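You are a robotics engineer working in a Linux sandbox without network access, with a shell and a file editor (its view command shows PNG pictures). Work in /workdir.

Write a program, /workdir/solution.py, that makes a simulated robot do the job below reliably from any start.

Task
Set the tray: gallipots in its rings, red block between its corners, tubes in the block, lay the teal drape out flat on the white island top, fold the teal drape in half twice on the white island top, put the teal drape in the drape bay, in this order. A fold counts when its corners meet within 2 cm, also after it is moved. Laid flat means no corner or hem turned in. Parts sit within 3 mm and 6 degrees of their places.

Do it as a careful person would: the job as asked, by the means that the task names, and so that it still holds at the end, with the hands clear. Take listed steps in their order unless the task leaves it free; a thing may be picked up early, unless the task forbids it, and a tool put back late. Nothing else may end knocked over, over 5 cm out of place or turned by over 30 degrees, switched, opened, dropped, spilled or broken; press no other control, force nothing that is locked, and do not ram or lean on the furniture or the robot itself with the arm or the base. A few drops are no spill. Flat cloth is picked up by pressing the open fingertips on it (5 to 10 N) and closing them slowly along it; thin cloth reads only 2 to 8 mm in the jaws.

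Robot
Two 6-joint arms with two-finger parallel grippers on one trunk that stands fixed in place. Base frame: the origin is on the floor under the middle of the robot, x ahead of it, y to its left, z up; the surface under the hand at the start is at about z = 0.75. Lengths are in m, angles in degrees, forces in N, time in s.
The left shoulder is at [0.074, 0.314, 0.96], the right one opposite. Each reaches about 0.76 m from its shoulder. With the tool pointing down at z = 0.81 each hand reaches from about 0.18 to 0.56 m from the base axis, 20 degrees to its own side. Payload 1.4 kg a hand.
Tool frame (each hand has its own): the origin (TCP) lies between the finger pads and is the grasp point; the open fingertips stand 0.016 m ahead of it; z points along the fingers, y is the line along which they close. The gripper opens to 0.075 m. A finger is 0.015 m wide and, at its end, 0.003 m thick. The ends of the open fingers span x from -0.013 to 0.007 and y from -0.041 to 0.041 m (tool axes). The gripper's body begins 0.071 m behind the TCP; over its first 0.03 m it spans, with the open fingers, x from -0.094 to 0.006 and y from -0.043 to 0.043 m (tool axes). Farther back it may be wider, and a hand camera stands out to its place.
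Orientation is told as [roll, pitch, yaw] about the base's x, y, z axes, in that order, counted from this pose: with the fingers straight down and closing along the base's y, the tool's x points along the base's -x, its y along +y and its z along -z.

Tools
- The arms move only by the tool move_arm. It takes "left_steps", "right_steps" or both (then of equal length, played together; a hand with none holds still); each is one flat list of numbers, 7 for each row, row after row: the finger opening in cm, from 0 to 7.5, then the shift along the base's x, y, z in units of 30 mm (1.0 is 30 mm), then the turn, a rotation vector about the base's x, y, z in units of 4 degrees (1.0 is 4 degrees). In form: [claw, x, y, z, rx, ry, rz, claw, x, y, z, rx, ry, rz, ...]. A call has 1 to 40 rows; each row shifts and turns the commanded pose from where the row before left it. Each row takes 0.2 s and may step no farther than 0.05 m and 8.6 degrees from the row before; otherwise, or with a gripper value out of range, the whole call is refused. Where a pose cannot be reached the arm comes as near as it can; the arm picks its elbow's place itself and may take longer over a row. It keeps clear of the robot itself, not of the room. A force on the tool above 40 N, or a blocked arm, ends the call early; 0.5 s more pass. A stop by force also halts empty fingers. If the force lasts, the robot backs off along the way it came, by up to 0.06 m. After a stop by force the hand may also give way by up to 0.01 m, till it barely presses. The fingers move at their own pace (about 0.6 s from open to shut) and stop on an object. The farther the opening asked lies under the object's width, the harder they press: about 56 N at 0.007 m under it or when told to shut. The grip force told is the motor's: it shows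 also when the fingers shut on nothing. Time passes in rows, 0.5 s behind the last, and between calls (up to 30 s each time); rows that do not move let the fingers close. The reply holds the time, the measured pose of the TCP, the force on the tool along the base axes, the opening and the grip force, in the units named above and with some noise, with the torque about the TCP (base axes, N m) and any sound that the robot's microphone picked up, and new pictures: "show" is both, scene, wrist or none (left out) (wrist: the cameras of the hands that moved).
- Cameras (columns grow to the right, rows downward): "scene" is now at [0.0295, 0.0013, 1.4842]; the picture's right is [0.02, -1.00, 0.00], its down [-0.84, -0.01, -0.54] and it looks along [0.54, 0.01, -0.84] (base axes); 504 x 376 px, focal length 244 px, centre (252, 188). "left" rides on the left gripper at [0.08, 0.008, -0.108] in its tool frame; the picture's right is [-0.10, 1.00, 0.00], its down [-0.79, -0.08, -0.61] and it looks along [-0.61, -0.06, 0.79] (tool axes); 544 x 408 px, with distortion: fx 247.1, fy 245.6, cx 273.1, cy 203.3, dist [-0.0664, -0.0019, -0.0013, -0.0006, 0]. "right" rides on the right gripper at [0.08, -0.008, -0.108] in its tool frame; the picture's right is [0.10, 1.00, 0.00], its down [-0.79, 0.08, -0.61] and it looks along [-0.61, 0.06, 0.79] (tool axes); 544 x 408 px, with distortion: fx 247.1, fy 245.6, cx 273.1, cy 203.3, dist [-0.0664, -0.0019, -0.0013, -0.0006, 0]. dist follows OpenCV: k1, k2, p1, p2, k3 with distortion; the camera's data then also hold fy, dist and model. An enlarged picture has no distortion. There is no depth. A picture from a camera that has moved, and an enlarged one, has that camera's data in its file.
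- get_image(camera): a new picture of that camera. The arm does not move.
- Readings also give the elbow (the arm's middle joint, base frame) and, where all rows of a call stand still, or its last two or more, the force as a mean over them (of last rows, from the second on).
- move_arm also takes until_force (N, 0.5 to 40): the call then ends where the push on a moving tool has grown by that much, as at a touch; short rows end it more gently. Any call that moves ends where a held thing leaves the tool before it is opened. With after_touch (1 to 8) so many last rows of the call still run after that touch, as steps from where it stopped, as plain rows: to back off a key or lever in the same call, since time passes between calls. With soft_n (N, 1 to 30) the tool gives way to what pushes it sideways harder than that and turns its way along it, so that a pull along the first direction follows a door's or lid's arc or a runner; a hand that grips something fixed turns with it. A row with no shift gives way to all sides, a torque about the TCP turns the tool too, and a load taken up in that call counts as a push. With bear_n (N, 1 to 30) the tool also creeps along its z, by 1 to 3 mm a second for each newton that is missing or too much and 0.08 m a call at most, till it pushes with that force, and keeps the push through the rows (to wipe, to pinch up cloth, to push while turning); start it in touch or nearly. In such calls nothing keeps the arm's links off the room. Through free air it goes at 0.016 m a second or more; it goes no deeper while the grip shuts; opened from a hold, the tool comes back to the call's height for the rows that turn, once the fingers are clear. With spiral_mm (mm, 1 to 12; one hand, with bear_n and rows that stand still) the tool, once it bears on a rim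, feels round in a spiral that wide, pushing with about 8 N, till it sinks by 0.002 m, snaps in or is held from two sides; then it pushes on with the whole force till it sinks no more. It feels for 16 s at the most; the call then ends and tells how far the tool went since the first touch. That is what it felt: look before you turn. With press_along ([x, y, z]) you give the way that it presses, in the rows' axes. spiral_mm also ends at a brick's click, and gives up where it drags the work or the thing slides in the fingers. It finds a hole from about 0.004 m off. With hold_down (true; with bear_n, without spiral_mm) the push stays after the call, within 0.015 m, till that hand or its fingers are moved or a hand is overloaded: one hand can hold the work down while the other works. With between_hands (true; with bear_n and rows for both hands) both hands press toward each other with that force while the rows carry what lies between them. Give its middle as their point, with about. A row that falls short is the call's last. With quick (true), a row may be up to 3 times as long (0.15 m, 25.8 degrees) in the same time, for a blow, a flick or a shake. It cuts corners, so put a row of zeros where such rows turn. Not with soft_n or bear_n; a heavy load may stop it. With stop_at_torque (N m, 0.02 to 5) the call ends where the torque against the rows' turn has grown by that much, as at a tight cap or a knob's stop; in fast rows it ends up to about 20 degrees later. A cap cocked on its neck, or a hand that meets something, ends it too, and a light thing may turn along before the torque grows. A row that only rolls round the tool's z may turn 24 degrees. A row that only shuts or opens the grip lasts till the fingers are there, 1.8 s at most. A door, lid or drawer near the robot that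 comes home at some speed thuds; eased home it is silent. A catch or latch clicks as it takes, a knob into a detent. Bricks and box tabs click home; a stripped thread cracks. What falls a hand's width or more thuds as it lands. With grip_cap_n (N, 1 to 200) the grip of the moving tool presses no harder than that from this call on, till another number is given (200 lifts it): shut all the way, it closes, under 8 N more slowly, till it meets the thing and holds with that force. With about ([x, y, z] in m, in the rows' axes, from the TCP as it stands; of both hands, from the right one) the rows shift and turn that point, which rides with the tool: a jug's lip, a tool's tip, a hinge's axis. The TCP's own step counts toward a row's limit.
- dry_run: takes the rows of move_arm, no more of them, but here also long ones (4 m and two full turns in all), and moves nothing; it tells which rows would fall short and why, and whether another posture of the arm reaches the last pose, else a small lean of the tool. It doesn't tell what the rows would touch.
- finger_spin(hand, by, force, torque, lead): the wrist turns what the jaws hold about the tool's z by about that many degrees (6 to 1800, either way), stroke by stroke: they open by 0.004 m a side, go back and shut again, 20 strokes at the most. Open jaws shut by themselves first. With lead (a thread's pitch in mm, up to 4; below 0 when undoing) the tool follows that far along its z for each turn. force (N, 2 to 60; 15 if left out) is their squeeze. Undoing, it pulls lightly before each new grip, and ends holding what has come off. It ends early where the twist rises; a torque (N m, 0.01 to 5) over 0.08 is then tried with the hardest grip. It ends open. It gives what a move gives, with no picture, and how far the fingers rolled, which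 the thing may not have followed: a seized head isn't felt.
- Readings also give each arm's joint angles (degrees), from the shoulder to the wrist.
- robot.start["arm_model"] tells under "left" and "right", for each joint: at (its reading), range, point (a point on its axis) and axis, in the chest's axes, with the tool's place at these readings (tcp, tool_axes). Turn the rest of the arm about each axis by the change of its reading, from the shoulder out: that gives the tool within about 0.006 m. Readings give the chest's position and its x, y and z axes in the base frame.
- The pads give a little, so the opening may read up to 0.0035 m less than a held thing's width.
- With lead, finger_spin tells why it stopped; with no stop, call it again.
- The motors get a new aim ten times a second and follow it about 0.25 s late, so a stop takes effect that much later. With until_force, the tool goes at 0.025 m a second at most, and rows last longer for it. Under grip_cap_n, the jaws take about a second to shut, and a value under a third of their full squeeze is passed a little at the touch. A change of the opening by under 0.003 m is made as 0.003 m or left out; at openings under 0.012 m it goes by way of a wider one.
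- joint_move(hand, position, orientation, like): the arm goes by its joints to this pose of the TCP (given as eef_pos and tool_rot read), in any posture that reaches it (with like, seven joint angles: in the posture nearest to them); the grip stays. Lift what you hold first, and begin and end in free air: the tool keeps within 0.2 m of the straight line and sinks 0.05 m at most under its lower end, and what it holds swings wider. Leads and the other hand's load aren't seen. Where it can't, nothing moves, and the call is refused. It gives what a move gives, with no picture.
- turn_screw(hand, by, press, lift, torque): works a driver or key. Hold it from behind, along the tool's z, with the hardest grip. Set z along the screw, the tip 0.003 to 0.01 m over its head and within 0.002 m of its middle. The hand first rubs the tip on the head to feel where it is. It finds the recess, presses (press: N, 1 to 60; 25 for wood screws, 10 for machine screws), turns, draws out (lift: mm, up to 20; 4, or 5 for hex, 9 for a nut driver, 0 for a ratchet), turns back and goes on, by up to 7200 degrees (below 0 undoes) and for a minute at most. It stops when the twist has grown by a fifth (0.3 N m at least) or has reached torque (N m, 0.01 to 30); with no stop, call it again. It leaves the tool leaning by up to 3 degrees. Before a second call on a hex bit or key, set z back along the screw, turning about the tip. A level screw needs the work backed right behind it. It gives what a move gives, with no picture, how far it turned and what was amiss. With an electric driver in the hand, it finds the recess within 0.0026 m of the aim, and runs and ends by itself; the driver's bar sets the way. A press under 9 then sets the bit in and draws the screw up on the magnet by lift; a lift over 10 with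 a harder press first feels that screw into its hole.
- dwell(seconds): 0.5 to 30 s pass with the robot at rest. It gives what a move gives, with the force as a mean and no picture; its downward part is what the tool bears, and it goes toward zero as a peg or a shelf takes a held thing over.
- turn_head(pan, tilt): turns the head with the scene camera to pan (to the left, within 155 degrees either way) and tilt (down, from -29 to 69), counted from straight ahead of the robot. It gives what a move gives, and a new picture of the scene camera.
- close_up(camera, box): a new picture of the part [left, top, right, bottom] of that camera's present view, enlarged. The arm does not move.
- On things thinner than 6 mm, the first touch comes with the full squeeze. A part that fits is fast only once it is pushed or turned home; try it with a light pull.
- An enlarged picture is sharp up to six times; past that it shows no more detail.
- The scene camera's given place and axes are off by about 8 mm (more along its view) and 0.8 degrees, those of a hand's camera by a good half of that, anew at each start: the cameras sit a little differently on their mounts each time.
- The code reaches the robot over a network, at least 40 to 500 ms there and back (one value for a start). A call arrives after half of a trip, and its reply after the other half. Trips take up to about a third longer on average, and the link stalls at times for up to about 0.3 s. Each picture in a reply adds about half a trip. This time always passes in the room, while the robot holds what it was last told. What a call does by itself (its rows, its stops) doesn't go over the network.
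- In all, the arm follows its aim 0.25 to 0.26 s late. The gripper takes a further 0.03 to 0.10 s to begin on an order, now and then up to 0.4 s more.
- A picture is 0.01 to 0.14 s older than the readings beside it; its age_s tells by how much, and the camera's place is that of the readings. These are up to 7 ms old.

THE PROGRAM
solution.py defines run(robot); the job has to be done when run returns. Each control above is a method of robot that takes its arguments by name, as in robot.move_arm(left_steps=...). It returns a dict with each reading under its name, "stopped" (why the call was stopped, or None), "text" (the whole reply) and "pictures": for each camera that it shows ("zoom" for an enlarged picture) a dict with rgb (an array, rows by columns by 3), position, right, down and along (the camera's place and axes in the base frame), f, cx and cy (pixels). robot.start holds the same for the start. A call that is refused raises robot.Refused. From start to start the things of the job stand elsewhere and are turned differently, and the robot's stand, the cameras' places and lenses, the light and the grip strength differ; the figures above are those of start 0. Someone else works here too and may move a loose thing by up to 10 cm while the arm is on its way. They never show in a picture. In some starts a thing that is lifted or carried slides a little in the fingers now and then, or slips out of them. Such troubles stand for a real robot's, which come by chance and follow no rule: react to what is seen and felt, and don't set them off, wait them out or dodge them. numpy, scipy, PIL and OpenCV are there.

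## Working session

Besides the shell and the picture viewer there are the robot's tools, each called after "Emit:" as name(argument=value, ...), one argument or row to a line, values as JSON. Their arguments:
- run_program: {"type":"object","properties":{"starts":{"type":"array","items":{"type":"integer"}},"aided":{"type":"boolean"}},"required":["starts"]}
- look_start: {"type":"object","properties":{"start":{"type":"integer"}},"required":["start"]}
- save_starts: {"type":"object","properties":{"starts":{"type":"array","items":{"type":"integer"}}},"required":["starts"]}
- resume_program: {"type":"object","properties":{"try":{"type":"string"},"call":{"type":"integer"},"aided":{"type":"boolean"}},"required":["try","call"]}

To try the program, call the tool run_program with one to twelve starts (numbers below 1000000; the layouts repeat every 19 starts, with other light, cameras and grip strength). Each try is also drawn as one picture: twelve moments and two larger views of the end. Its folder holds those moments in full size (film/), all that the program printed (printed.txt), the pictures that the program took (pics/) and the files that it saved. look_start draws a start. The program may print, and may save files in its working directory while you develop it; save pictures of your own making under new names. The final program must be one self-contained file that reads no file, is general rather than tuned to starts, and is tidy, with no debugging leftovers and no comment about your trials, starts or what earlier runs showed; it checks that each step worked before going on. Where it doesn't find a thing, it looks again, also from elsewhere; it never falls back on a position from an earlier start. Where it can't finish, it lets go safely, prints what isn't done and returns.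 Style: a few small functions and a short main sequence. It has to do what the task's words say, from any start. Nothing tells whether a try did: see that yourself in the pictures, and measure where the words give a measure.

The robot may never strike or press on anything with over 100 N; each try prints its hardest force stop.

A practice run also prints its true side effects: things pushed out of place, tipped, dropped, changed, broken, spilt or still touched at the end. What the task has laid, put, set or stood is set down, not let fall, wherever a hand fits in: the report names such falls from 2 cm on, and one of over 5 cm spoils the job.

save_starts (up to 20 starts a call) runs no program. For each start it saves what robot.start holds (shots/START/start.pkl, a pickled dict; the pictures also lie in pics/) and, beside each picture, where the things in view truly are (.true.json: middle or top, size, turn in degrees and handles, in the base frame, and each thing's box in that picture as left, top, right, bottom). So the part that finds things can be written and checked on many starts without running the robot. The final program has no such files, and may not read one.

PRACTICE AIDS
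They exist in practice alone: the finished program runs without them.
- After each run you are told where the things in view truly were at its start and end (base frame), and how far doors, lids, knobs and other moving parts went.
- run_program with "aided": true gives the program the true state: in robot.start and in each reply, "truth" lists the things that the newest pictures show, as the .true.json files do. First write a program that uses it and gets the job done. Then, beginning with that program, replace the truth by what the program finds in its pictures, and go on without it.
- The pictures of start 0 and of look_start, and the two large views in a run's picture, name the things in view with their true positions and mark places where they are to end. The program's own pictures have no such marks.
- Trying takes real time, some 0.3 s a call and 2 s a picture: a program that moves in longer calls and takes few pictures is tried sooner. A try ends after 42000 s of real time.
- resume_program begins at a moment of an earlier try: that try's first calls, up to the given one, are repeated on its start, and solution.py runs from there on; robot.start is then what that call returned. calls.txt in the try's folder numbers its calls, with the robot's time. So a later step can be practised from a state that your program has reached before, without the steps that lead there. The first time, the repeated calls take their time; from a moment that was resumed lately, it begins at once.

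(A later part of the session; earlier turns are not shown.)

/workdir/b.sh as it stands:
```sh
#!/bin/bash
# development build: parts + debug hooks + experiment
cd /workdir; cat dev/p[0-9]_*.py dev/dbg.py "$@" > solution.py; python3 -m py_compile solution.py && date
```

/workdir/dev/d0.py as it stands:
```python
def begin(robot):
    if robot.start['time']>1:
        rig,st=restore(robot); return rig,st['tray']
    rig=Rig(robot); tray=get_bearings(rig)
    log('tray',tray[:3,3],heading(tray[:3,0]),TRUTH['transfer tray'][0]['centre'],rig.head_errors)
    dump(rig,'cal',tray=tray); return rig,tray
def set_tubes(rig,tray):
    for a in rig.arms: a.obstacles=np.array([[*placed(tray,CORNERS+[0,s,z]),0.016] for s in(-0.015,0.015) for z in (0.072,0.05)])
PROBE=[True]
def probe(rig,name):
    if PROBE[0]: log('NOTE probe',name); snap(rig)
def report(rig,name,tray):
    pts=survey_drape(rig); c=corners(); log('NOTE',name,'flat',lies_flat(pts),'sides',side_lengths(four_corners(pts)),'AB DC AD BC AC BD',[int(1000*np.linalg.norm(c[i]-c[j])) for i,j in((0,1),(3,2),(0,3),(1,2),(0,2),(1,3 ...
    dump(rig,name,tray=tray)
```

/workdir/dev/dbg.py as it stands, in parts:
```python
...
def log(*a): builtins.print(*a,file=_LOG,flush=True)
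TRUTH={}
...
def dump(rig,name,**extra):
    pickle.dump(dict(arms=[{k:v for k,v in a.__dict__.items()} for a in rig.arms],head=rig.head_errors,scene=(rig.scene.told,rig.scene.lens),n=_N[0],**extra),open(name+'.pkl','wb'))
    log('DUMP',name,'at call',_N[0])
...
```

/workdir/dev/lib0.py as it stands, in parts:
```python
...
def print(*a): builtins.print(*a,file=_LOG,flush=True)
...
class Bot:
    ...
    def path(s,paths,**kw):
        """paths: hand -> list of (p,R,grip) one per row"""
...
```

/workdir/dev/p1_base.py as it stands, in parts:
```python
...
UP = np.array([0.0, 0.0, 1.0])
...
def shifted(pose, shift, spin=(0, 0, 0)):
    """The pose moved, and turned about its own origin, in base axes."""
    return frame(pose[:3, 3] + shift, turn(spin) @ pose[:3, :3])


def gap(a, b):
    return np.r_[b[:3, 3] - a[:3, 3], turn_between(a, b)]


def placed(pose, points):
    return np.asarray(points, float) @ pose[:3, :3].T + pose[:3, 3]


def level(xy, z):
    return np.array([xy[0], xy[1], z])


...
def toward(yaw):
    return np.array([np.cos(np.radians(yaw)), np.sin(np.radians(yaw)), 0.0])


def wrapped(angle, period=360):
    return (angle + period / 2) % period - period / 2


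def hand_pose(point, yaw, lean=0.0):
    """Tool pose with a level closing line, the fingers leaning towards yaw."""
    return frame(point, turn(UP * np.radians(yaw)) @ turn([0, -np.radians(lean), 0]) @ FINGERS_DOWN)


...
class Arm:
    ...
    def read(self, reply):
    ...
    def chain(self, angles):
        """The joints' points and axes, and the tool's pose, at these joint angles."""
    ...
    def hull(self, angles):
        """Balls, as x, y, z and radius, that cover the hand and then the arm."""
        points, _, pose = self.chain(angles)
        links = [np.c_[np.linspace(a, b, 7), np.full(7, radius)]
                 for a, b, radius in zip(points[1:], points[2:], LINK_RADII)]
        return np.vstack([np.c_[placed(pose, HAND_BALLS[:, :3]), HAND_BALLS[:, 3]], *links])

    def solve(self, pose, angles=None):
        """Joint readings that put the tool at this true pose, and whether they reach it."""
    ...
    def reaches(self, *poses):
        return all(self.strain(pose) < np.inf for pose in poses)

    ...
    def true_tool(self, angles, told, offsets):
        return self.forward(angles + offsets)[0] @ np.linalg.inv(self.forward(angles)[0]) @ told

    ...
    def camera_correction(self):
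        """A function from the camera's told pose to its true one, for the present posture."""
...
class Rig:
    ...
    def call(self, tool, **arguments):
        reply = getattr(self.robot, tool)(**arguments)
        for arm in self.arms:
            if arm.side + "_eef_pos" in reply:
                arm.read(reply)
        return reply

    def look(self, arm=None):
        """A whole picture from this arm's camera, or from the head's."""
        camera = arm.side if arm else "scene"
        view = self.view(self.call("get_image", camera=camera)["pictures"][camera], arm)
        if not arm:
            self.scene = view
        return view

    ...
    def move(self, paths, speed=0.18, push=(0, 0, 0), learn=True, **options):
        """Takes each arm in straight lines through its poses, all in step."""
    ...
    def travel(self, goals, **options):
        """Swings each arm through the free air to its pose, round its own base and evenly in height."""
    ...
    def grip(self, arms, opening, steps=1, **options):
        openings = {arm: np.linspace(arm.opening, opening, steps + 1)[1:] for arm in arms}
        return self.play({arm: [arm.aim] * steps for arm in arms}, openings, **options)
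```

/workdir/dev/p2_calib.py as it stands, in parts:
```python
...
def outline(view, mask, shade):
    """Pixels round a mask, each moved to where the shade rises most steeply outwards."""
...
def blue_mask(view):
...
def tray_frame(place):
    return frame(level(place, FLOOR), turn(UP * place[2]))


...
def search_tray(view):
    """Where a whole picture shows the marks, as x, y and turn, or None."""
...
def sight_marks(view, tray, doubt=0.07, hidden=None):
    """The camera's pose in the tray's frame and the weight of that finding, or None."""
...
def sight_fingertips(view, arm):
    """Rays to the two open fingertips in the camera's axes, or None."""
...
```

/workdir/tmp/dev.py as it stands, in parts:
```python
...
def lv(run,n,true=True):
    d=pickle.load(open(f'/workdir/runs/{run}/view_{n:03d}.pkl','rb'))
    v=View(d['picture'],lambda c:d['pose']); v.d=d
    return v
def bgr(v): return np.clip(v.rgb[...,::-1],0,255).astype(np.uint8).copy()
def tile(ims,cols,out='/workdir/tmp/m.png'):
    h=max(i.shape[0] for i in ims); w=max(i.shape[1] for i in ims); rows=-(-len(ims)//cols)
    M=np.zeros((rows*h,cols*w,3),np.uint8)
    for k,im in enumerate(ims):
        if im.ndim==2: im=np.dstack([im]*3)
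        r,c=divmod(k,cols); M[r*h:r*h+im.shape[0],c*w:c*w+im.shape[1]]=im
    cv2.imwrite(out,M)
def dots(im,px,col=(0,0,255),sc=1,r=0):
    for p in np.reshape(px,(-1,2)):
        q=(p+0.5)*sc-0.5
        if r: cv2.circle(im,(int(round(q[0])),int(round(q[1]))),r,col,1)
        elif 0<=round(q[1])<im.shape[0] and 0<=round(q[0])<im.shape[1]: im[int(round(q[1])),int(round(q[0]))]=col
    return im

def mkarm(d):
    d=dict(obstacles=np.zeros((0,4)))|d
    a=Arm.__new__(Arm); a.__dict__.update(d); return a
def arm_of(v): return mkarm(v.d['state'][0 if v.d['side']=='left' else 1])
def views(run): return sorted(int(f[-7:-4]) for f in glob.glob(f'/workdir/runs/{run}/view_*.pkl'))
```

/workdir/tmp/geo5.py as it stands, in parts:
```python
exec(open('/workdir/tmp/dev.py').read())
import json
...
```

```bash
cd /workdir && cat > tmp/vm.py <<'E'
# vm.py cols scale run:n run:n ... (n may be 'z' for all scene zooms after call 24, 'last')
exec(open('/workdir/tmp/dev.py').read())
cols,sc=int(sys.argv[1]),float(sys.argv[2]); ims=[]
for a in sys.argv[3:]:
    run,ns=a.split(':'); run=glob.glob(f'/workdir/runs/{run.replace("_","_start")}')[0].split('/')[-1]
    for n in ns.split(','):
        V=views(run)
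        if n=='z': L=[k for k in V if k>24 and lv(run,k).d['side'] is None and lv(run,k).lens[0,0]>300]
        elif n=='w': L=[k for k in V if k>24 and lv(run,k).d['side']]
        elif n[0]=='-': L=[V[int(n)]]
        else: L=[int(n)]
        for k in L:
            im=cv2.resize(bgr(lv(run,k)),None,fx=sc,fy=sc,interpolation=cv2.INTER_AREA); cv2.putText(im,f'{a.split(":")[0]}#{k}',(3,12),0,0.42,(0,0,255)); ims.append(im)
tile(ims,cols)
E
python3 tmp/vm.py 5 0.6 033_14:w,-1 033_5:z 033_17:z; grep -E "move_arm" runs/033_start14/log.txt | sed -n 13,32p | cut -c1-200
```

```text
#26 move_arm t=65.1 | l n=4 at [ 0.2504 -0.2367  0.7786] err [-0.3 -0.3  2.1][ 0.  -0.  -0.4  0.5 -0.   0.2] F[-4.1 10.9  1.5] w=0.04 g=0.0 
#27 move_arm t=67.3 | l n=7 at [ 0.2529 -0.2377  0.7684] err [ 2.2 -1.4  3.9][ 0.  -0.4  0.1 -0.2  0.6  0. ] F[-0.9 -0.4 14.1] w=0.0397 g=0.1 
#28 move_arm t=69.1 | l n=5 at [ 0.2647 -0.2396  0.7684] err [-4.  -4.6  4.2][ 0.5 -0.5  0.3 -0.7 -0.1  0.4] F[-2.6  4.7 11. ] w=0.0026 g=17.1 
#29 move_arm t=70.5 | l n=3 at [ 0.268  -0.2324  0.7752] err [-0.7  2.4 -1.4][-0.  -0.5  1.3 -0.5  0.  -0.1] F[ 3.9 -9.  -1.1] w=0.0026 g=17.4 
#30 move_arm t=72.9 | r n=7 at [ 0.2882 -0.5262  0.8333] err [-1.3  1.5 -3.2][-0.  -0.   0.8 -0.4  0.   0. ] F[-3.7  3.6 -1.2] w=0.04 g=0.1 
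#32 move_arm t=75.0 | r n=4 at [ 0.2925 -0.4966  0.7778] err [-0.2 -0.2  0.2][-0.1  0.3 -0.4  0.5 -0.   0.2] F[-1.  -0.1  1.4] w=0.04 g=0.0 
#33 move_arm t=77.2 | r n=7 at [ 0.278  -0.4869  0.7525] err [-11.2   6.1 -15.2][ 0.1  1.6  1.9 -0.7  1.5 -0.3] F[-0.6 -0.1  1.6] w=0.04 g=0.0 
#34 move_arm t=79.0 | r n=5 at [ 0.2955 -0.4867  0.7512] err [-11.3   4.9 -16.2][-0.1  1.9  1.8 -0.7  1.3 -0.4] F[-3.   1.7 -1. ] w=0.0 g=37.2 
#35 move_arm t=80.7 | r n=4 at [ 0.3093 -0.4937  0.7761] err [-1.   0.9 -2.1][ 0.   0.2  0.3 -0.2  0.1  0. ] F[-0.4  0.1 -2.6] w=0.0 g=37.0 
#36 move_arm t=82.1 | r n=1 at [ 0.3099 -0.4938  0.777 ] err [-0.5  1.  -1.3][-0.   0.   0.4 -0.3 -0.2 -0. ] F[ 1.7 -1.5 -1.1] w=0.04 g=0.1 
#37 move_arm t=83.3 | r n=2 at [ 0.2912 -0.4972  0.8143] err [-1.1 -1.1 -2.1][-0.2 -0.2  0.6 -0.8  0.1 -0.5] F[ 3.2 -1.5 -0.1] w=0.04 g=0.0 
#38 move_arm t=84.3 | r n=1 at [ 0.291  -0.4938  0.8344] err [-2.7  2.1 -2.5][-0.1 -0.4  1.  -0.4 -0.   0.1] F[-0.3 -0.5 -1.5] w=0.04 g=0.0 
#40 move_arm t=86.3 | r n=3 at [ 0.2943 -0.4871  0.7794] err [-0.4 -0.5  1.1][-0.1 -0.5  0.3 -0.2  0.1 -0.1] F[-1.9  1.4  0.8] w=0.04 g=0.1 
#41 move_arm t=88.5 | r n=7 at [ 0.2829 -0.4757  0.7531] err [ -8.    7.3 -14.5][ 0.2  1.7  1.7 -0.8  0.6 -0. ] F[ 1.1 -2.   1.3] w=0.04 g=0.0 
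#42 move_arm t=90.3 | r n=5 at [ 0.2976 -0.4731  0.7505] err [-10.5   8.2 -17. ][ 0.1  2.2  1.7 -0.4  0.6 -0. ] F[-4.1  3.8 -0.3] w=0.0 g=36.6 
#43 move_arm t=92.0 | r n=4 at [ 0.3107 -0.4839  0.7749] err [-0.9  0.4 -2.9][-0.2  0.7 -0.1  0.1 -0.2  0.1] F[-0.8 -0.4 -1.6] w=0.0 g=37.0 
#44 move_arm t=93.2 | r n=1 at [ 0.3104 -0.4837  0.7761] err [-1.5  0.9 -1.8][-0.2  0.5 -0.1  0.5 -0.2  0.2] F[ 0.4 -0.1 -1.9] w=0.04 g=0.1 
#45 move_arm t=94.4 | r n=2 at [ 0.2939 -0.4871  0.8149] err [-0.3 -1.  -0.8][-0.1  0.3 -0.1 -0.   0.1 -0. ] F[ 1.2 -0.5 -0.9] w=0.04 g=0.0 
#46 move_arm t=95.4 | r n=1 at [ 0.2944 -0.485   0.836 ] err [-0.8  1.2  0.1][-0.2  0.2 -0.1  0.5 -0.4 -0. ] F[ 0.1 -1.3 -1.9] w=0.04 g=0.1 
#48 move_arm t=97.3 | r n=3 at [ 0.2968 -0.4833  0.7779] err [ 1.   0.5 -0.1][ 0.2 -0.   0.1 -0.2 -0.   0.1] F[-0.3 -0.4  1.5] w=0.04 g=0.1 
```

View /workdir/tmp/m.png

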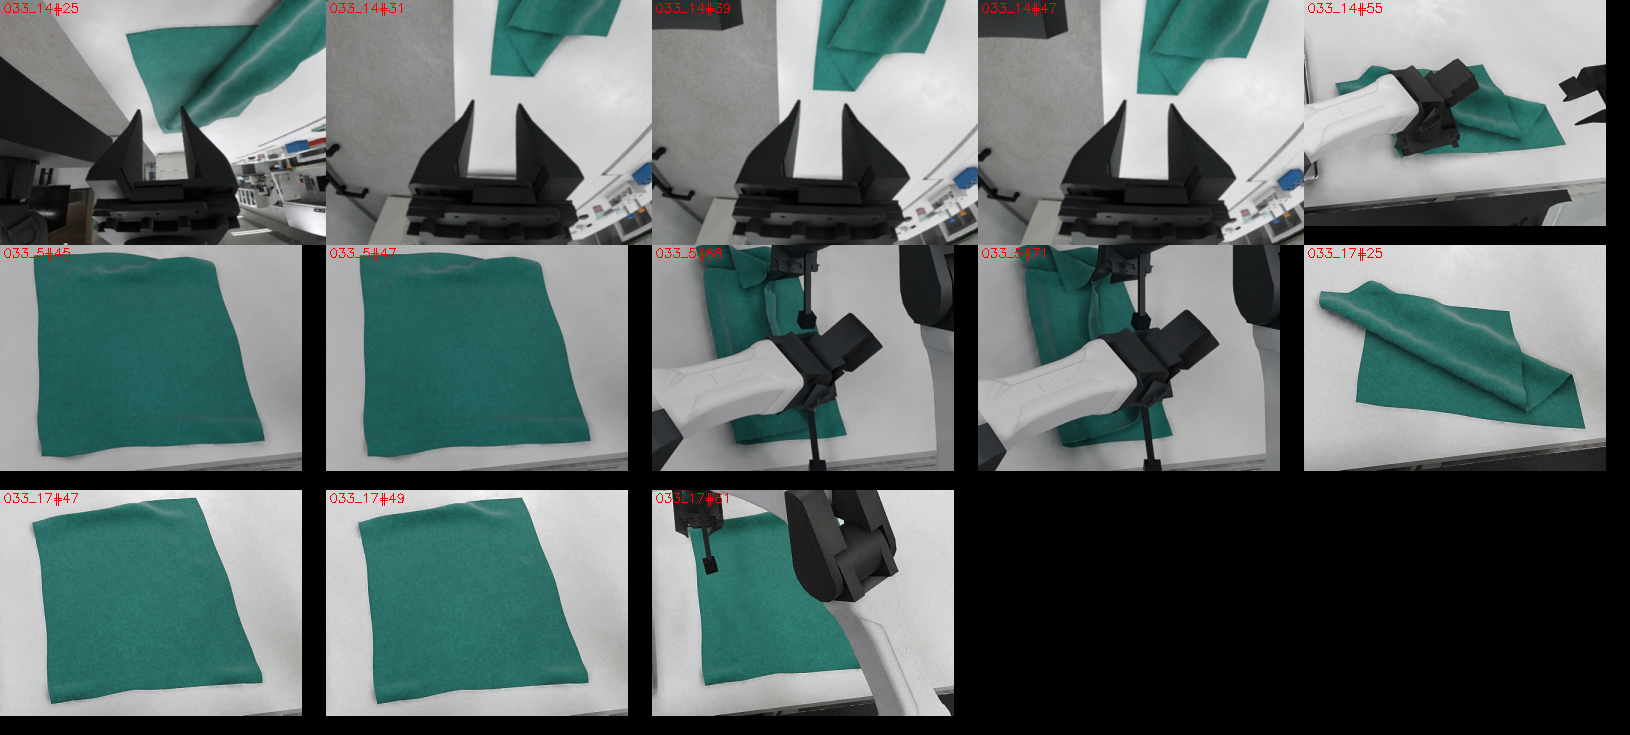

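```bash
cd /workdir
cat > dev/e15.py <<'E'
def run(robot):
    rig,tray=begin(robot); L,R=rig.arms; rig.look()
    b=TRUTH['red tube block'][0]; c=np.array(b['centre']); yaw=wrapped(b['yaw'],180)
    yaw=yaw if abs(wrapped(yaw-L.bearing(c)))<100 else yaw+180
    yaw=wrapped(b['yaw']+90,180)
    p=hand_pose(c+UP*0.004,yaw,0); L.opening=0.075
    rig.travel({L:shifted(p,UP*0.08)}); rig.move({L:[p]},speed=0.05); rig.grip([L],0,grip_cap_n=30); rig.move({L:[shifted(p,UP*0.12)]})
    rng=np.random.default_rng(1); data=[]
    while len(data)<56:
        bearing=rng.uniform(-70,30); r=rng.uniform(0.24,0.68); z=rng.choice([0.86,0.86,0.86,0.95,1.1])
        q=level(L.points[0]+toward(bearing)*r,z)
        if q[0]<0.26: continue
        p=hand_pose(q,bearing+rng.uniform(-90,90),rng.uniform(-5,30)); p=shifted(p,0,-toward(bearing+90)*np.radians(rng.uniform(0,40)+(z-0.86)*200))
        if not L.reaches(p) or L.hull(L.solve(p)[0])[:,2].min()<0.89: continue
        before=L.angles
        try: rig.travel({L:p})
        except Failed as e: log('NOTE',e); continue
        r=rig.call('get_image',camera='left'); t=[x for x in r['truth'] if x['name']=='red tube block']
        data.append(dict(angles=L.angles,told=L.told,way=L.way,before=before,aim=L.aim,truth=t,width=L.width,force=L.force))
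    pickle.dump(dict(data=data,arm=L.__dict__),open('data.pkl','wb'))
E
./b.sh dev/d0.py dev/e15.py
```

```text
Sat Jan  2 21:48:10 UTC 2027
```

Emit:
run_program(
  starts=[14,9,17],
  aided=true,
)

```text
start 14: the program ran to its end; ended at 317 s after 138 calls; force stops 0; side effects: none; picture: runs/034_start14/film.png
truly, at the start (base frame, m): steel gallipot middle [0.297, 0.261, 0.765], turned -72.0 degrees; steel gallipot middle [0.381, 0.255, 0.765], turned 105.0 degrees; red tube block middle [0.491, 0.275, 0.764], turned -83.0 degrees; flushing tube middle [0.564, 0.294, 0.794], turned -93.0 degrees; flushing tube middle [0.608, 0.292, 0.794], turned -93.0 degrees; teal drape middle [0.379, -0.332, 0.756], its own corners [[0.26, -0.202, 0.751], [0.279, -0.554, 0.751], [0.473, -0.445, 0.751], [0.458, -0.109, 0.751]], 47% lying open; white island top top [0.475, -0.265, 0.75], turned -90.0 degrees; drape bay top [0.486, 0.08, 0.754], turned -90.0 degrees; transfer tray middle [0.428, 0.08, 0.76], turned -90.0 degrees; island labels drawer middle [0.36, 0.015, 0.617], slid to 0.0 (shut 0.0, open 0.361); white tube stand middle [0.586, 0.293, 0.763], turned -93.0 degrees
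truly, at the end (base frame, m): steel gallipot middle [0.253, 0.305, 0.765], turned -72.0 degrees; steel gallipot middle [0.381, 0.255, 0.765], turned 105.0 degrees; red tube block middle [0.491, 0.268, 0.764], turned -83.0 degrees; flushing tube middle [0.564, 0.293, 0.794], turned -93.0 degrees; flushing tube middle [0.608, 0.291, 0.794], turned -92.0 degrees; teal drape middle [0.379, -0.332, 0.756], its own corners [[0.26, -0.202, 0.751], [0.279, -0.554, 0.751], [0.473, -0.445, 0.751], [0.458, -0.109, 0.751]], 47% lying open; white island top top [0.475, -0.265, 0.75], turned -90.0 degrees; drape bay top [0.486, 0.08, 0.754], turned -90.0 degrees; white tube stand middle [0.586, 0.292, 0.763], turned -93.0 degrees; island denuding drawer middle [0.36, -0.595, 0.617], slid to 0.0 (shut 0.0, open 0.361)
truly, parts that move: island labels drawer slides from 0 (shut) to 361 (open) mm: 0 at the start, 0 to 0 on the way, 0 at the end; island denuding drawer slides from 0 (shut) to 361 (open) mm: 0 at the start, 0 to 0 on the way, 0 at the end; island fourth cable flap turns from 0 (shut) to 95 (open) degrees: -0 at the start, -0 to -0 on the way, -0 at the end

start 9: the program ran to its end; ended at 282 s after 138 calls; force stops 0; side effects: et block is still touched; picture: runs/034_start9/film.png
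truly, at the start (base frame, m): steel gallipot middle [0.295, 0.306, 0.765], turned -78.0 degrees; steel gallipot middle [0.361, 0.283, 0.765], turned -91.0 degrees; red tube block middle [0.435, 0.279, 0.764], turned -99.0 degrees; flushing tube middle [0.529, 0.255, 0.794], turned -75.0 degrees; flushing tube middle [0.571, 0.266, 0.794], turned -75.0 degrees; teal drape middle [0.462, -0.344, 0.756], its own corners [[0.314, -0.248, 0.751], [0.423, -0.584, 0.751], [0.583, -0.43, 0.751], [0.482, -0.108, 0.751]], 48% lying open; white island top top [0.475, -0.265, 0.75], turned -90.0 degrees; drape bay top [0.486, 0.08, 0.754], turned -90.0 degrees; transfer tray middle [0.428, 0.08, 0.76], turned -90.0 degrees; island labels drawer middle [0.36, 0.015, 0.617], slid to 0.0 (shut 0.0, open 0.361); white tube stand middle [0.55, 0.261, 0.763], turned -75.0 degrees
truly, at the end (base frame, m): steel gallipot middle [0.295, 0.306, 0.765], turned -78.0 degrees; steel gallipot middle [0.361, 0.283, 0.765], turned -91.0 degrees; red tube block middle [0.681, 0.323, 1.088], turned -157.0 degrees; flushing tube middle [0.529, 0.255, 0.794], turned -75.0 degrees; flushing tube middle [0.571, 0.266, 0.794], turned -75.0 degrees; teal drape middle [0.462, -0.344, 0.756], its own corners [[0.314, -0.248, 0.751], [0.423, -0.584, 0.751], [0.583, -0.43, 0.751], [0.482, -0.108, 0.751]], 48% lying open; white island top top [0.475, -0.265, 0.75], turned -90.0 degrees; drape bay top [0.486, 0.08, 0.754], turned -90.0 degrees; white tube stand middle [0.55, 0.261, 0.763], turned -75.0 degrees; island denuding drawer middle [0.36, -0.595, 0.617], slid to 0.0 (shut 0.0, open 0.361)
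truly, parts that move: island labels drawer slides from 0 (shut) to 361 (open) mm: 0 at the start, 0 to 0 on the way, 0 at the end; island denuding drawer slides from 0 (shut) to 361 (open) mm: 0 at the start, 0 to 0 on the way, 0 at the end; island tissue drawer slides from 0 (shut) to 361 (open) mm: 0 at the start, 0 to 0 on the way, 0 at the end; island fourth cable flap turns from 0 (shut) to 95 (open) degrees: -0 at the start, -0 to -0 on the way, -0 at the end

start 17: the program ran to its end; ended at 283 s after 140 calls; force stops 0; side effects: none; picture: runs/034_start17/film.png
truly, at the start (base frame, m): steel gallipot middle [0.27, 0.384, 0.765], turned -102.0 degrees; steel gallipot middle [0.338, 0.396, 0.765], turned 77.0 degrees; red tube block middle [0.433, 0.363, 0.764], turned -89.0 degrees; flushing tube middle [0.504, 0.361, 0.794], turned -74.0 degrees; flushing tube middle [0.546, 0.373, 0.794], turned -74.0 degrees; teal drape middle [0.376, -0.252, 0.756], its own corners [[0.3, -0.092, 0.751], [0.216, -0.435, 0.751], [0.434, -0.387, 0.751], [0.516, -0.061, 0.751]], 48% lying open; white island top top [0.475, -0.165, 0.75], turned -90.0 degrees; drape bay top [0.486, 0.18, 0.754], turned -90.0 degrees; transfer tray middle [0.428, 0.18, 0.76], turned -90.0 degrees; white tube stand middle [0.525, 0.367, 0.763], turned -74.0 degrees; island labels drawer middle [0.36, 0.115, 0.617], slid to 0.0 (shut 0.0, open 0.361)
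truly, at the end (base frame, m): steel gallipot middle [0.27, 0.384, 0.765], turned -102.0 degrees; steel gallipot middle [0.338, 0.396, 0.765], turned 77.0 degrees; red tube block middle [0.434, 0.377, 0.764], turned -89.0 degrees; flushing tube middle [0.503, 0.361, 0.794], turned -70.0 degrees; flushing tube middle [0.546, 0.372, 0.794], turned -72.0 degrees; teal drape middle [0.376, -0.252, 0.756], its own corners [[0.3, -0.092, 0.751], [0.216, -0.435, 0.751], [0.434, -0.387, 0.751], [0.516, -0.061, 0.751]], 48% lying open; white island top top [0.475, -0.165, 0.75], turned -90.0 degrees; drape bay top [0.486, 0.18, 0.754], turned -90.0 degrees; white tube stand middle [0.525, 0.367, 0.763], turned -74.0 degrees; island denuding drawer middle [0.36, -0.495, 0.617], slid to 0.0 (shut 0.0, open 0.361); yellow carry incubator lid middle [0.329, -0.905, 0.913], turned to -0.0 degrees (shut 0.0, open 95.0); yellow carry incubator middle [0.34, -0.905, 0.838], turned 90.0 degrees; transfer tray middle [0.428, 0.18, 0.76], turned -90.0 degrees
truly, parts that move: island labels drawer slides from 0 (shut) to 361 (open) mm: 0 at the start, 0 to 0 on the way, 0 at the end; island denuding drawer slides from 0 (shut) to 361 (open) mm: 0 at the start, 0 to 0 on the way, 0 at the end; yellow carry incubator lid turns from 0 (shut) to 95 (open) degrees: -0 at the start, -0 to -0 on the way, -0 at the end; island tissue drawer slides from 0 (shut) to 361 (open) mm: 0 at the start, 0 to 0 on the way, 0 at the end; island fourth cable flap turns from 0 (shut) to 95 (open) degrees: -0 at the start, -0 to -0 on the way, -0 at the end
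```

```bash
cd /workdir && for s in 14 17; do grep -A6 "DUMP cal" runs/034_start$s/log.txt | cut -c1-220; done; cat > tmp/id1.py <<'E'
exec(open('/workdir/tmp/dev.py').read())
def load(run):
    D=pickle.load(open(f'runs/{run}/data.pkl','rb')); a=mkarm(D['arm']); d=[x for x in D['data'] if x['truth']]
    return a,d
M=np.array([0,1.3,1.0,0.45,0.4,0.6])
def grav(a,q):
    P,A,T=a.chain(q); tip=T[:3,3]
    coms=[P[0],(P[1]+P[2])/2,(P[2]+P[3])/2,P[4],P[5],placed(T,[-0.015,0,-0.1])]
    return np.array([sum(M[k]*np.cross(coms[k]-P[j],-9.81*UP)@A[j] for k in range(j,6)) for j in range(6)])
def fit(a,d,terms,show=True):
    G=np.array([grav(a,x['angles']) for x in d]); W=np.array([x['way'] for x in d]); Y=np.array([x['truth'][0]['centre'] for x in d]); Q=np.array([x['angles'] for x in d])
    feats={'off':np.ones_like(G),'flex':G,'way':W,'gsign':np.tanh(G/np.array([1,1,0.5,0.1,0.03,0.02])),'scale':Q-Q.mean(0)}
    def res(p):
        dq=sum(p[3+6*i:9+6*i]*feats[t] for i,t in enumerate(terms))
        r=np.array([placed(a.true_tool(x['angles'],x['told'],np.radians(e)),p[:3]/1000) for x,e in zip(d,dq)])-Y
        return np.r_[r.ravel()*1000,p[3:]*0.1]
    f=least_squares(res,np.zeros(3+6*len(terms)),loss='soft_l1'); r=f.fun[:3*len(d)].reshape(-1,3)
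    sd=np.sqrt(np.diag(np.linalg.inv(f.jac.T@f.jac)))*r.std()
    print(terms,'rms',r.std(0).round(2),'inhand',f.x[:3].round(1))
    for i,t in enumerate(terms): print('   ',t,f.x[3+6*i:9+6*i].round(2),'+-',sd[3+6*i:9+6*i].round(2))
    return r,G,Q
if __name__=='__main__':
  for run in sys.argv[1:]:
    a,d=load(run); print(run,len(d),'cal offsets',np.degrees(a.offsets).round(2),'widths',{x['width'] for x in d})
    for terms in (['off'],['off','way'],['off','way','flex'],['off','way','gsign'],['off','way','flex','gsign'],['off','way','flex','gsign','scale']): r,G,Q=fit(a,d,terms)
    print(G.min(0),G.max(0))
E
python3 tmp/id1.py 034_start9
```

```text
DUMP cal at call 21
#22 get_image t=None cpu=2.5 {'camera': 'scene'} taken
#23 move_arm t=56.2 | l n=14 at [0.4942 0.2745 0.8519] err [ 3.2 -0.5  4.1][-0.  -0.2 -0.7  0.1 -0.2  0.1] F[-9.7  0.6 -1.6] w=0.0749 g=0.0 
#24 move_arm t=58.8 | l n=9 at [0.4941 0.2746 0.7897] err [ 2.8 -0.5 22. ][ 0.2 -2.2 -1.1  2.5  0.4  0.1] F[ 6.3 -0.4 12.6] w=0.0749 g=0.1 
#25 move_arm t=62.6 | l n=1 at [0.4912 0.2906 0.7908] err [ 0.2 15.7 22.3][-0.7 -2.6 -0.5  2.8  3.5  0.2] F[-0.9  3.1 11.7] w=0.0 g=4.0 {'grip_cap_n': 30}
#26 move_arm t=64.2 | l n=4 at [0.4928 0.2744 0.8808] err [ 1.9 -0.7 -7.1][ 0.2 -0.1  1.7 -2.1  0.3  0.1] F[-3.3  0.5 -1.7] w=0.0 g=0.0 
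#27 move_arm t=66.6 | l n=7 at [0.4705 0.3914 0.8501] err [  0.8  -1.5 -10. ][ 0.2  1.   1.  -2.1 -0.1  0. ] F[ 6.   1.3 -0.4] w=0.0 g=0.0 
DUMP cal at call 23
#24 get_image t=None cpu=2.7 {'camera': 'scene'} taken
#25 move_arm t=54.5 | l n=11 at [0.4348 0.3628 0.8486] err [ 1.8 -0.2  0.7][-0.1 -0.  -0.2 -0.1 -0.4  0.3] F[-5.3 -0.7  1. ] w=0.0749 g=0.1 
#26 move_arm t=56.9 | l n=9 at [0.4323 0.3637 0.791 ] err [-0.8  0.7 23.1][ 0.2 -2.6 -1.2  3.9  0.9  0.2] F[-2.5 -1.3 12.4] w=0.0749 g=0.0 
#27 move_arm t=61.2 | l n=1 at [0.4362 0.3655 0.7915] err [ 3.2  2.5 23.6][ 0.1 -2.8 -1.1  3.   1.   0. ] F[-4.   0.3 11.7] w=0.0 g=23.2 {'grip_cap_n': 30}
#28 move_arm t=62.6 | l n=4 at [0.4378 0.3645 0.8765] err [  5.    1.4 -11.4][-0.1  0.8  1.2 -2.9 -0.  -0.3] F[-2.2 -0.7 -2.2] w=0.0 g=22.4 
#29 move_arm t=64.4 | l n=6 at [0.4665 0.392  0.8484] err [ -3.2  -0.9 -11.7][-0.   0.8  1.7 -2.  -0.2 -0.2] F[ 2.7 -0.4 -0.7] w=0.0 g=22.9 
034_start9 56 cal offsets [ 0.47 -0.25  0.63 -2.35  0.11 -4.16] widths {0.0598}
['off'] rms [1.57 2.13 2.39] inhand [-9.5  1.8 -1.1]
    off [-0.07  0.18  0.25 -1.09 -1.74  0.04] +- [ 0.24  0.29  0.43  0.66  0.69 21.85]
['off', 'way'] rms [1.62 2.03 2.3 ] inhand [-10.    1.8  -0.7]
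    off [-0.06  0.1   0.25 -0.92 -1.74  0.06] +- [ 0.23  0.23  0.39  0.64  0.67 20.85]
    way [ 0.03  0.13  0.06  0.19 -0.21  0.51] +- [0.07 0.08 0.09 0.17 0.22 1.08]
['off', 'way', 'flex'] rms [1.51 2.07 1.59] inhand [-9.7  2.6  0.9]
    off [-0.06 -1.19  0.02 -0.38 -1.9  -0.1 ] +- [ 0.2   0.65  0.86  0.63  0.55 17.53]
    way [ 0.05  0.01  0.08  0.06 -0.28  0.52] +- [0.06 0.07 0.07 0.12 0.19 0.91]
    flex [-0.    0.09  0.16 -0.9  -2.02 -2.5 ] +- [17.53  0.04  0.16  0.54  2.83 12.99]
['off', 'way', 'gsign'] rms [1.57 2.04 2.2 ] inhand [-10.    2.   -0.4]
    off [-0.1  -1.5   0.22  0.83 -1.85  0.03] +- [ 0.22  0.93 14.28 14.47  0.63 20.18]
    way [ 0.04  0.1   0.04  0.2  -0.24  0.17] +- [0.06 0.08 0.08 0.16 0.21 1.17]
    gsign [-0.    1.5   0.22 -1.9  -0.18 -0.36] +- [20.18  0.83 14.28 14.47  0.24  1.75]
['off', 'way', 'flex', 'gsign'] rms [1.46 2.08 1.59] inhand [-9.5  2.5  1.4]
    off [-0.09 -2.11 -0.02  0.32 -1.98 -0.13] +- [ 0.19  0.93 12.35 12.33  0.53 17.46]
    way [ 0.05 -0.01  0.06  0.07 -0.29  0.61] +- [0.06 0.07 0.07 0.12 0.18 0.92]
    flex [ 0.    0.09  0.19 -0.83 -3.49 -6.22] +- [17.46  0.03  0.16  0.51  4.86 16.33]
    gsign [ 0.    0.78 -0.02 -0.91  0.14  0.71] +- [17.46  0.64 12.35 12.35  0.42  1.71]
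['off', 'way', 'flex', 'gsign', 'scale'] rms [1.66 1.1  1.5 ] inhand [-7.7  3.  -2.7]
    off [-0.12 -1.06  0.08 -0.26 -2.21  0.15] +- [ 0.13  1.24 10.24 10.15  0.41 14.46]
    way [-0.11 -0.03  0.04 -0.   -0.16  0.25] +- [0.04 0.07 0.07 0.1  0.14 0.67]
    flex [ 0.    0.05  0.08 -0.63  1.18 -2.61] +- [14.46  0.11  0.17  0.45  4.13 12.35]
    gsign [ 0.    0.93  0.08 -1.44 -0.02  0.2 ] +- [14.46  0.55 10.24 10.18  0.32  1.48]
    scale [ 0.56  0.08  0.28  1.08  2.96 -1.55] +- [0.08 0.71 0.22 0.54 2.2  2.94]
[ 0.      0.4833  4.7818  0.2707 -0.1932 -0.1678] [ 0.     12.8923  6.3989  1.6075  0.1144  0.1473]
```

```bash
cd /workdir && cat > tmp/cal1.py <<'E'
exec(open('/workdir/tmp/dev.py').read())
import os
def data(run):
    f=f'tmp/sight_{run}.pkl'
    if os.path.exists(f): return pickle.load(open(f,'rb'))
    st=pickle.load(open(f'runs/{run}/cal.pkl','rb')); out=[]
    tray=None
    for n in views(run):
        if n>st['n']: break
        v=lv(run,n)
        if 'transfer tray' in v.d['truth']: true=np.array(v.d['truth']['transfer tray'][0]['centre'])
        if tray is None and v.lens[0,0]<300 and not v.d['side'] and n>0: place=search_tray(v); tray=tray_frame(place); continue
        if tray is None: continue
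        a=arm_of(v) if v.d['side'] else None
        s=sight_marks(v,tray,0.07 if a else 0.015)
        out.append(dict(n=n,side=v.d['side'],arm=a.__dict__ if a else None,told=v.told,seen=s,tips=sight_fingertips(v,a) if a else None))
    r=dict(s=out,true=true,place=place,st=st); pickle.dump(r,open(f,'wb')); return r
if __name__=='__main__':
  for run in sys.argv[1:]:
    D=data(run); T=tray_frame([D['true'][0]-0.128,D['true'][1],0]); st=D['st']
    print(run,'place',D['place']-[T[0,3],T[1,3],0],'cal',np.degrees(st['arms'][0]['offsets']).round(1),np.degrees(st['arms'][1]['offsets']).round(1))
    for s in D['s']:
        if not s['seen']: print(s['n'],s['side'],'none'); continue
        true=T@s['seen'][0]
        if not s['side']: g=gap(np.eye(4),np.linalg.inv(s['told'])@true); print('  scene err',(g[:3]*1000).round(1),np.degrees(g[3:]).round(2),'sd',np.degrees(np.sqrt(np.diag(s['seen'][1])))[3:].round(2)); continue
        a=mkarm(s['arm']); arm=st['arms'][a.side=='right']; cam=a.camera_correction()(s['told'],np.r_[arm['offsets'],arm['mount']])
        g=gap(np.eye(4),np.linalg.inv(st['tray'])@cam@np.linalg.inv(s['seen'][0]))
        print('  ',s['side'],np.degrees(a.angles).round(),'res',(g[:3]*1000).round(1),np.degrees(g[3:]).round(2),'sd',np.degrees(np.sqrt(np.diag(s['seen'][1])))[3:].round(2),s['tips'] is not None)
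E
python3 tmp/cal1.py 033_start14 033_start9 033_start5 033_start17
```

```text
033_start14 place [ 0.008 -0.018  0.   ] cal [ 1.9 -0.3  1.7  1.1  5.4  3.6] [  0.7  16.7   2.4 -15.6  -1.1   3. ]
  scene err [-6.9 -1.   2.6] [-0.69 -0.83 -0.11] sd [0.27 0.33 0.11]
   left [ 45.  20. 103.  48.  86. -25.] res [-0.8  1.2 -1.8] [-0.02  0.3  -0.2 ] sd [0.27 0.76 0.1 ] True
   left [41. 41. 86. 53. 90. 10.] res [ 1.2  2.5 -3.4] [-0.23 -1.22 -0.01] sd [0.16 0.7  0.07] True
   left [ 43.  18. 110.  43. 102.  52.] res [-45.7 -46.3 106.5] [38.38 32.88 42.11] sd [0.06 0.06 0.01] True
   left [ 46.   7. 130.  16.  97.  14.] res [ 2.2 -0.8  1.3] [-1.97 -0.65 -0.31] sd [0.09 0.25 0.09] True
   right [54. 41. 70. 63. 98. 54.] res [-64.  -40.9   3.9] [51.75 22.71 -1.61] sd [0.37 0.49 0.63] True
   right [53. 70. 31. 79. 90. 14.] res [   2.     8.3 -151.7] [ 0.05 -0.98 -0.03] sd [0.19 0.5  0.06] True
   right [ 56.  38.  81.  48.  84. -22.] res [   0.5 -134.7   73.6] [-34.    -8.39 -18.65] sd [ 124.65  423.77 1347.95] True
   right [ 58.  26. 105.  22.  98.  16.] res [   7.6   16.4 -108.2] [ 0.02 -1.6  -0.52] sd [0.11 0.28 0.1 ] True
033_start9 place [ 0.    -0.006  0.   ] cal [ 4.3 -0.3  0.6 -2.3  0.1 -3.5] [-0.2  8.5 -0.7 -1.5  0.8  0.7]
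  scene err [-3.6 -2.7 -4.6] [-0.17 -0.02  0.37] sd [0.29 0.35 0.11]
   left [ 45.  17. 107.  47.  86. -25.] res [-1.7 -1.   0.4] [ 0.22  0.03 -0.12] sd [0.25 0.72 0.13] True
   left [41. 38. 90. 51. 90. 11.] res [ 0.7  1.1 -0.5] [ 0.59 -0.17  0.04] sd [0.16 0.68 0.07] True
   left [ 43.  15. 113.  42. 102.  52.] res [ 1.4  2.4 -0.1] [-0.13  0.64 -0.03] sd [0.14 0.33 0.09] True
   left [ 45.   5. 133.  16.  97.  14.] res [-0.2 -0.7  0.6] [-0.62  0.28 -0.11] sd [0.1  0.24 0.11] True
   right [55. 42. 67. 65. 98. 55.] res [-21.6 -33.5  84. ] [53.83  5.97 21.23] sd [0.8  2.72 1.77] True
   right [55. 59. 50. 67. 91. 15.] res [ -0.5   2.8 -57. ] [-5.71  4.86 -0.23] sd [0.2  0.55 0.08] True
   right [ 57.  39.  78.  49.  84. -22.] res [  5.2 -67.   27.5] [88.86 -2.21 -4.61] sd [  72.26 1056.05  964.37] True
20 right none
   right [ 61.  28.  89.  48. 103.  39.] res [  4.1   3.2 -54.9] [-5.03  4.94 -0.12] sd [0.16 0.36 0.11] True
033_start5 place [-0.014 -0.012  0.   ] cal [-0.5 -0.7  1.  -1.2  0.2  2.4] [-0.2  0.4  0.8 -0.7  1.2  1.7]
  scene err [ -5.9   6.6 -12.3] [ 1.29 -0.02  0.44] sd [0.25 0.29 0.12]
   left [ 18.   9. 117.  46.  85. -33.] res [ 0.8 -4.7 -0.6] [ 0.21 -0.46 -0.01] sd [0.25 0.65 0.12] True
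   left [ 15.  30. 104.  46.  90.   4.] res [-0.2  0.  -0.5] [ 0.37 -0.27  0.22] sd [0.1  0.36 0.05] True
   left [ 16.   7. 124.  39. 101.  44.] res [ 0.4  0.4 -0.2] [0.46 0.27 0.22] sd [0.12 0.32 0.08] True
   left [ 18.  -5. 143.  14.  93.   5.] res [-145.8  -50.1  138.6] [-1.26 -0.59  2.63] sd [6.88 6.9  6.88] True
   right [ 68.  57.  45.  65. 117.  61.] res [-0.1 -0.9  0.3] [ 0.09 -0.27  0.23] sd [0.14 0.22 0.16] True
   right [60. 59. 50. 48. 97. 16.] res [ 1.1 -0.5 -1. ] [-0.03  0.07 -0.03] sd [0.1  0.29 0.1 ] True
   right [ 58.  54.  55.  46.  79. -22.] res [0.  0.7 0.5] [-0.01  0.16 -0.1 ] sd [0.11 0.32 0.07] True
   right [64. 63. 40. 50. 99. 18.] res [-0.8  0.8  0.1] [0.04 0.24 0.05] sd [0.1  0.23 0.1 ] True
033_start17 place [-0.012  0.012  0.   ] cal [-1.2 -0.3  0.7  0.6  1.4  0.1] [ 0.9 -0.   0.4 -2.7 -1.3 -1.5]
  scene err [4.8 4.9 5.7] [0.98 0.44 0.64] sd [0.23 0.33 0.09]
   left [ 27.   1. 125.  45.  85. -30.] res [-0.6 -2.6 -0.4] [ 0.72  0.29 -0.17] sd [0.21 0.69 0.1 ] True
   left [ 23.  23. 114.  42.  90.   6.] res [-0.1  1.  -0.1] [-0.02  0.36  0.14] sd [0.11 0.45 0.05] True
   left [ 25.  -1. 132.  39. 101.  47.] res [0.2 1.5 0.3] [0.21 0.98 0.19] sd [0.14 0.39 0.09] True
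   left [ 27. -14. 150.  16.  95.   8.] res [-0.1 -1.3  1.4] [-0.11 -0.66 -0.12] sd [0.11 0.21 0.1 ] True
   right [ 68.  54.  48.  68. 109.  61.] res [ 0.5 -1.  -0.1] [ 0.05 -0.14 -0.05] sd [0.19 0.33 0.16] True
   right [63. 64. 41. 60. 95. 17.] res [ 1.7 -0.1 -0.3] [-0.15  1.23 -0.19] sd [0.19 0.37 0.12] True
   right [ 64.  59.  44.  60.  83. -20.] res [-2.4  1.5  1.8] [-0.26  0.7   0.12] sd [0.24 0.52 0.09] True
20 right none
   right [ 68.  56.  40.  69. 104.  41.] res [ 0.1  0.1 -0.1] [-0.05 -0.26  0.09] sd [0.18 0.35 0.13] True
```

```bash
cd /workdir && cat > tmp/t1.py <<'E'
exec(open('/workdir/tmp/dev.py').read())
ims=[]
for run,ns in (('033_start14',(9,14,18,16)),('033_start9',(14,18,20)),('033_start5',(11,))):
    for n in ns:
        v=lv(run,n); im=bgr(v); px=outline(v,blue_mask(v),v.rgb[...,0]*0.8+v.rgb[...,1]*0.2); dots(im,px); ims.append(cv2.resize(im,None,fx=0.75,fy=0.75,interpolation=cv2.INTER_AREA))
tile(ims,4)
E
python3 tmp/t1.py
```

```text
(no output)
```

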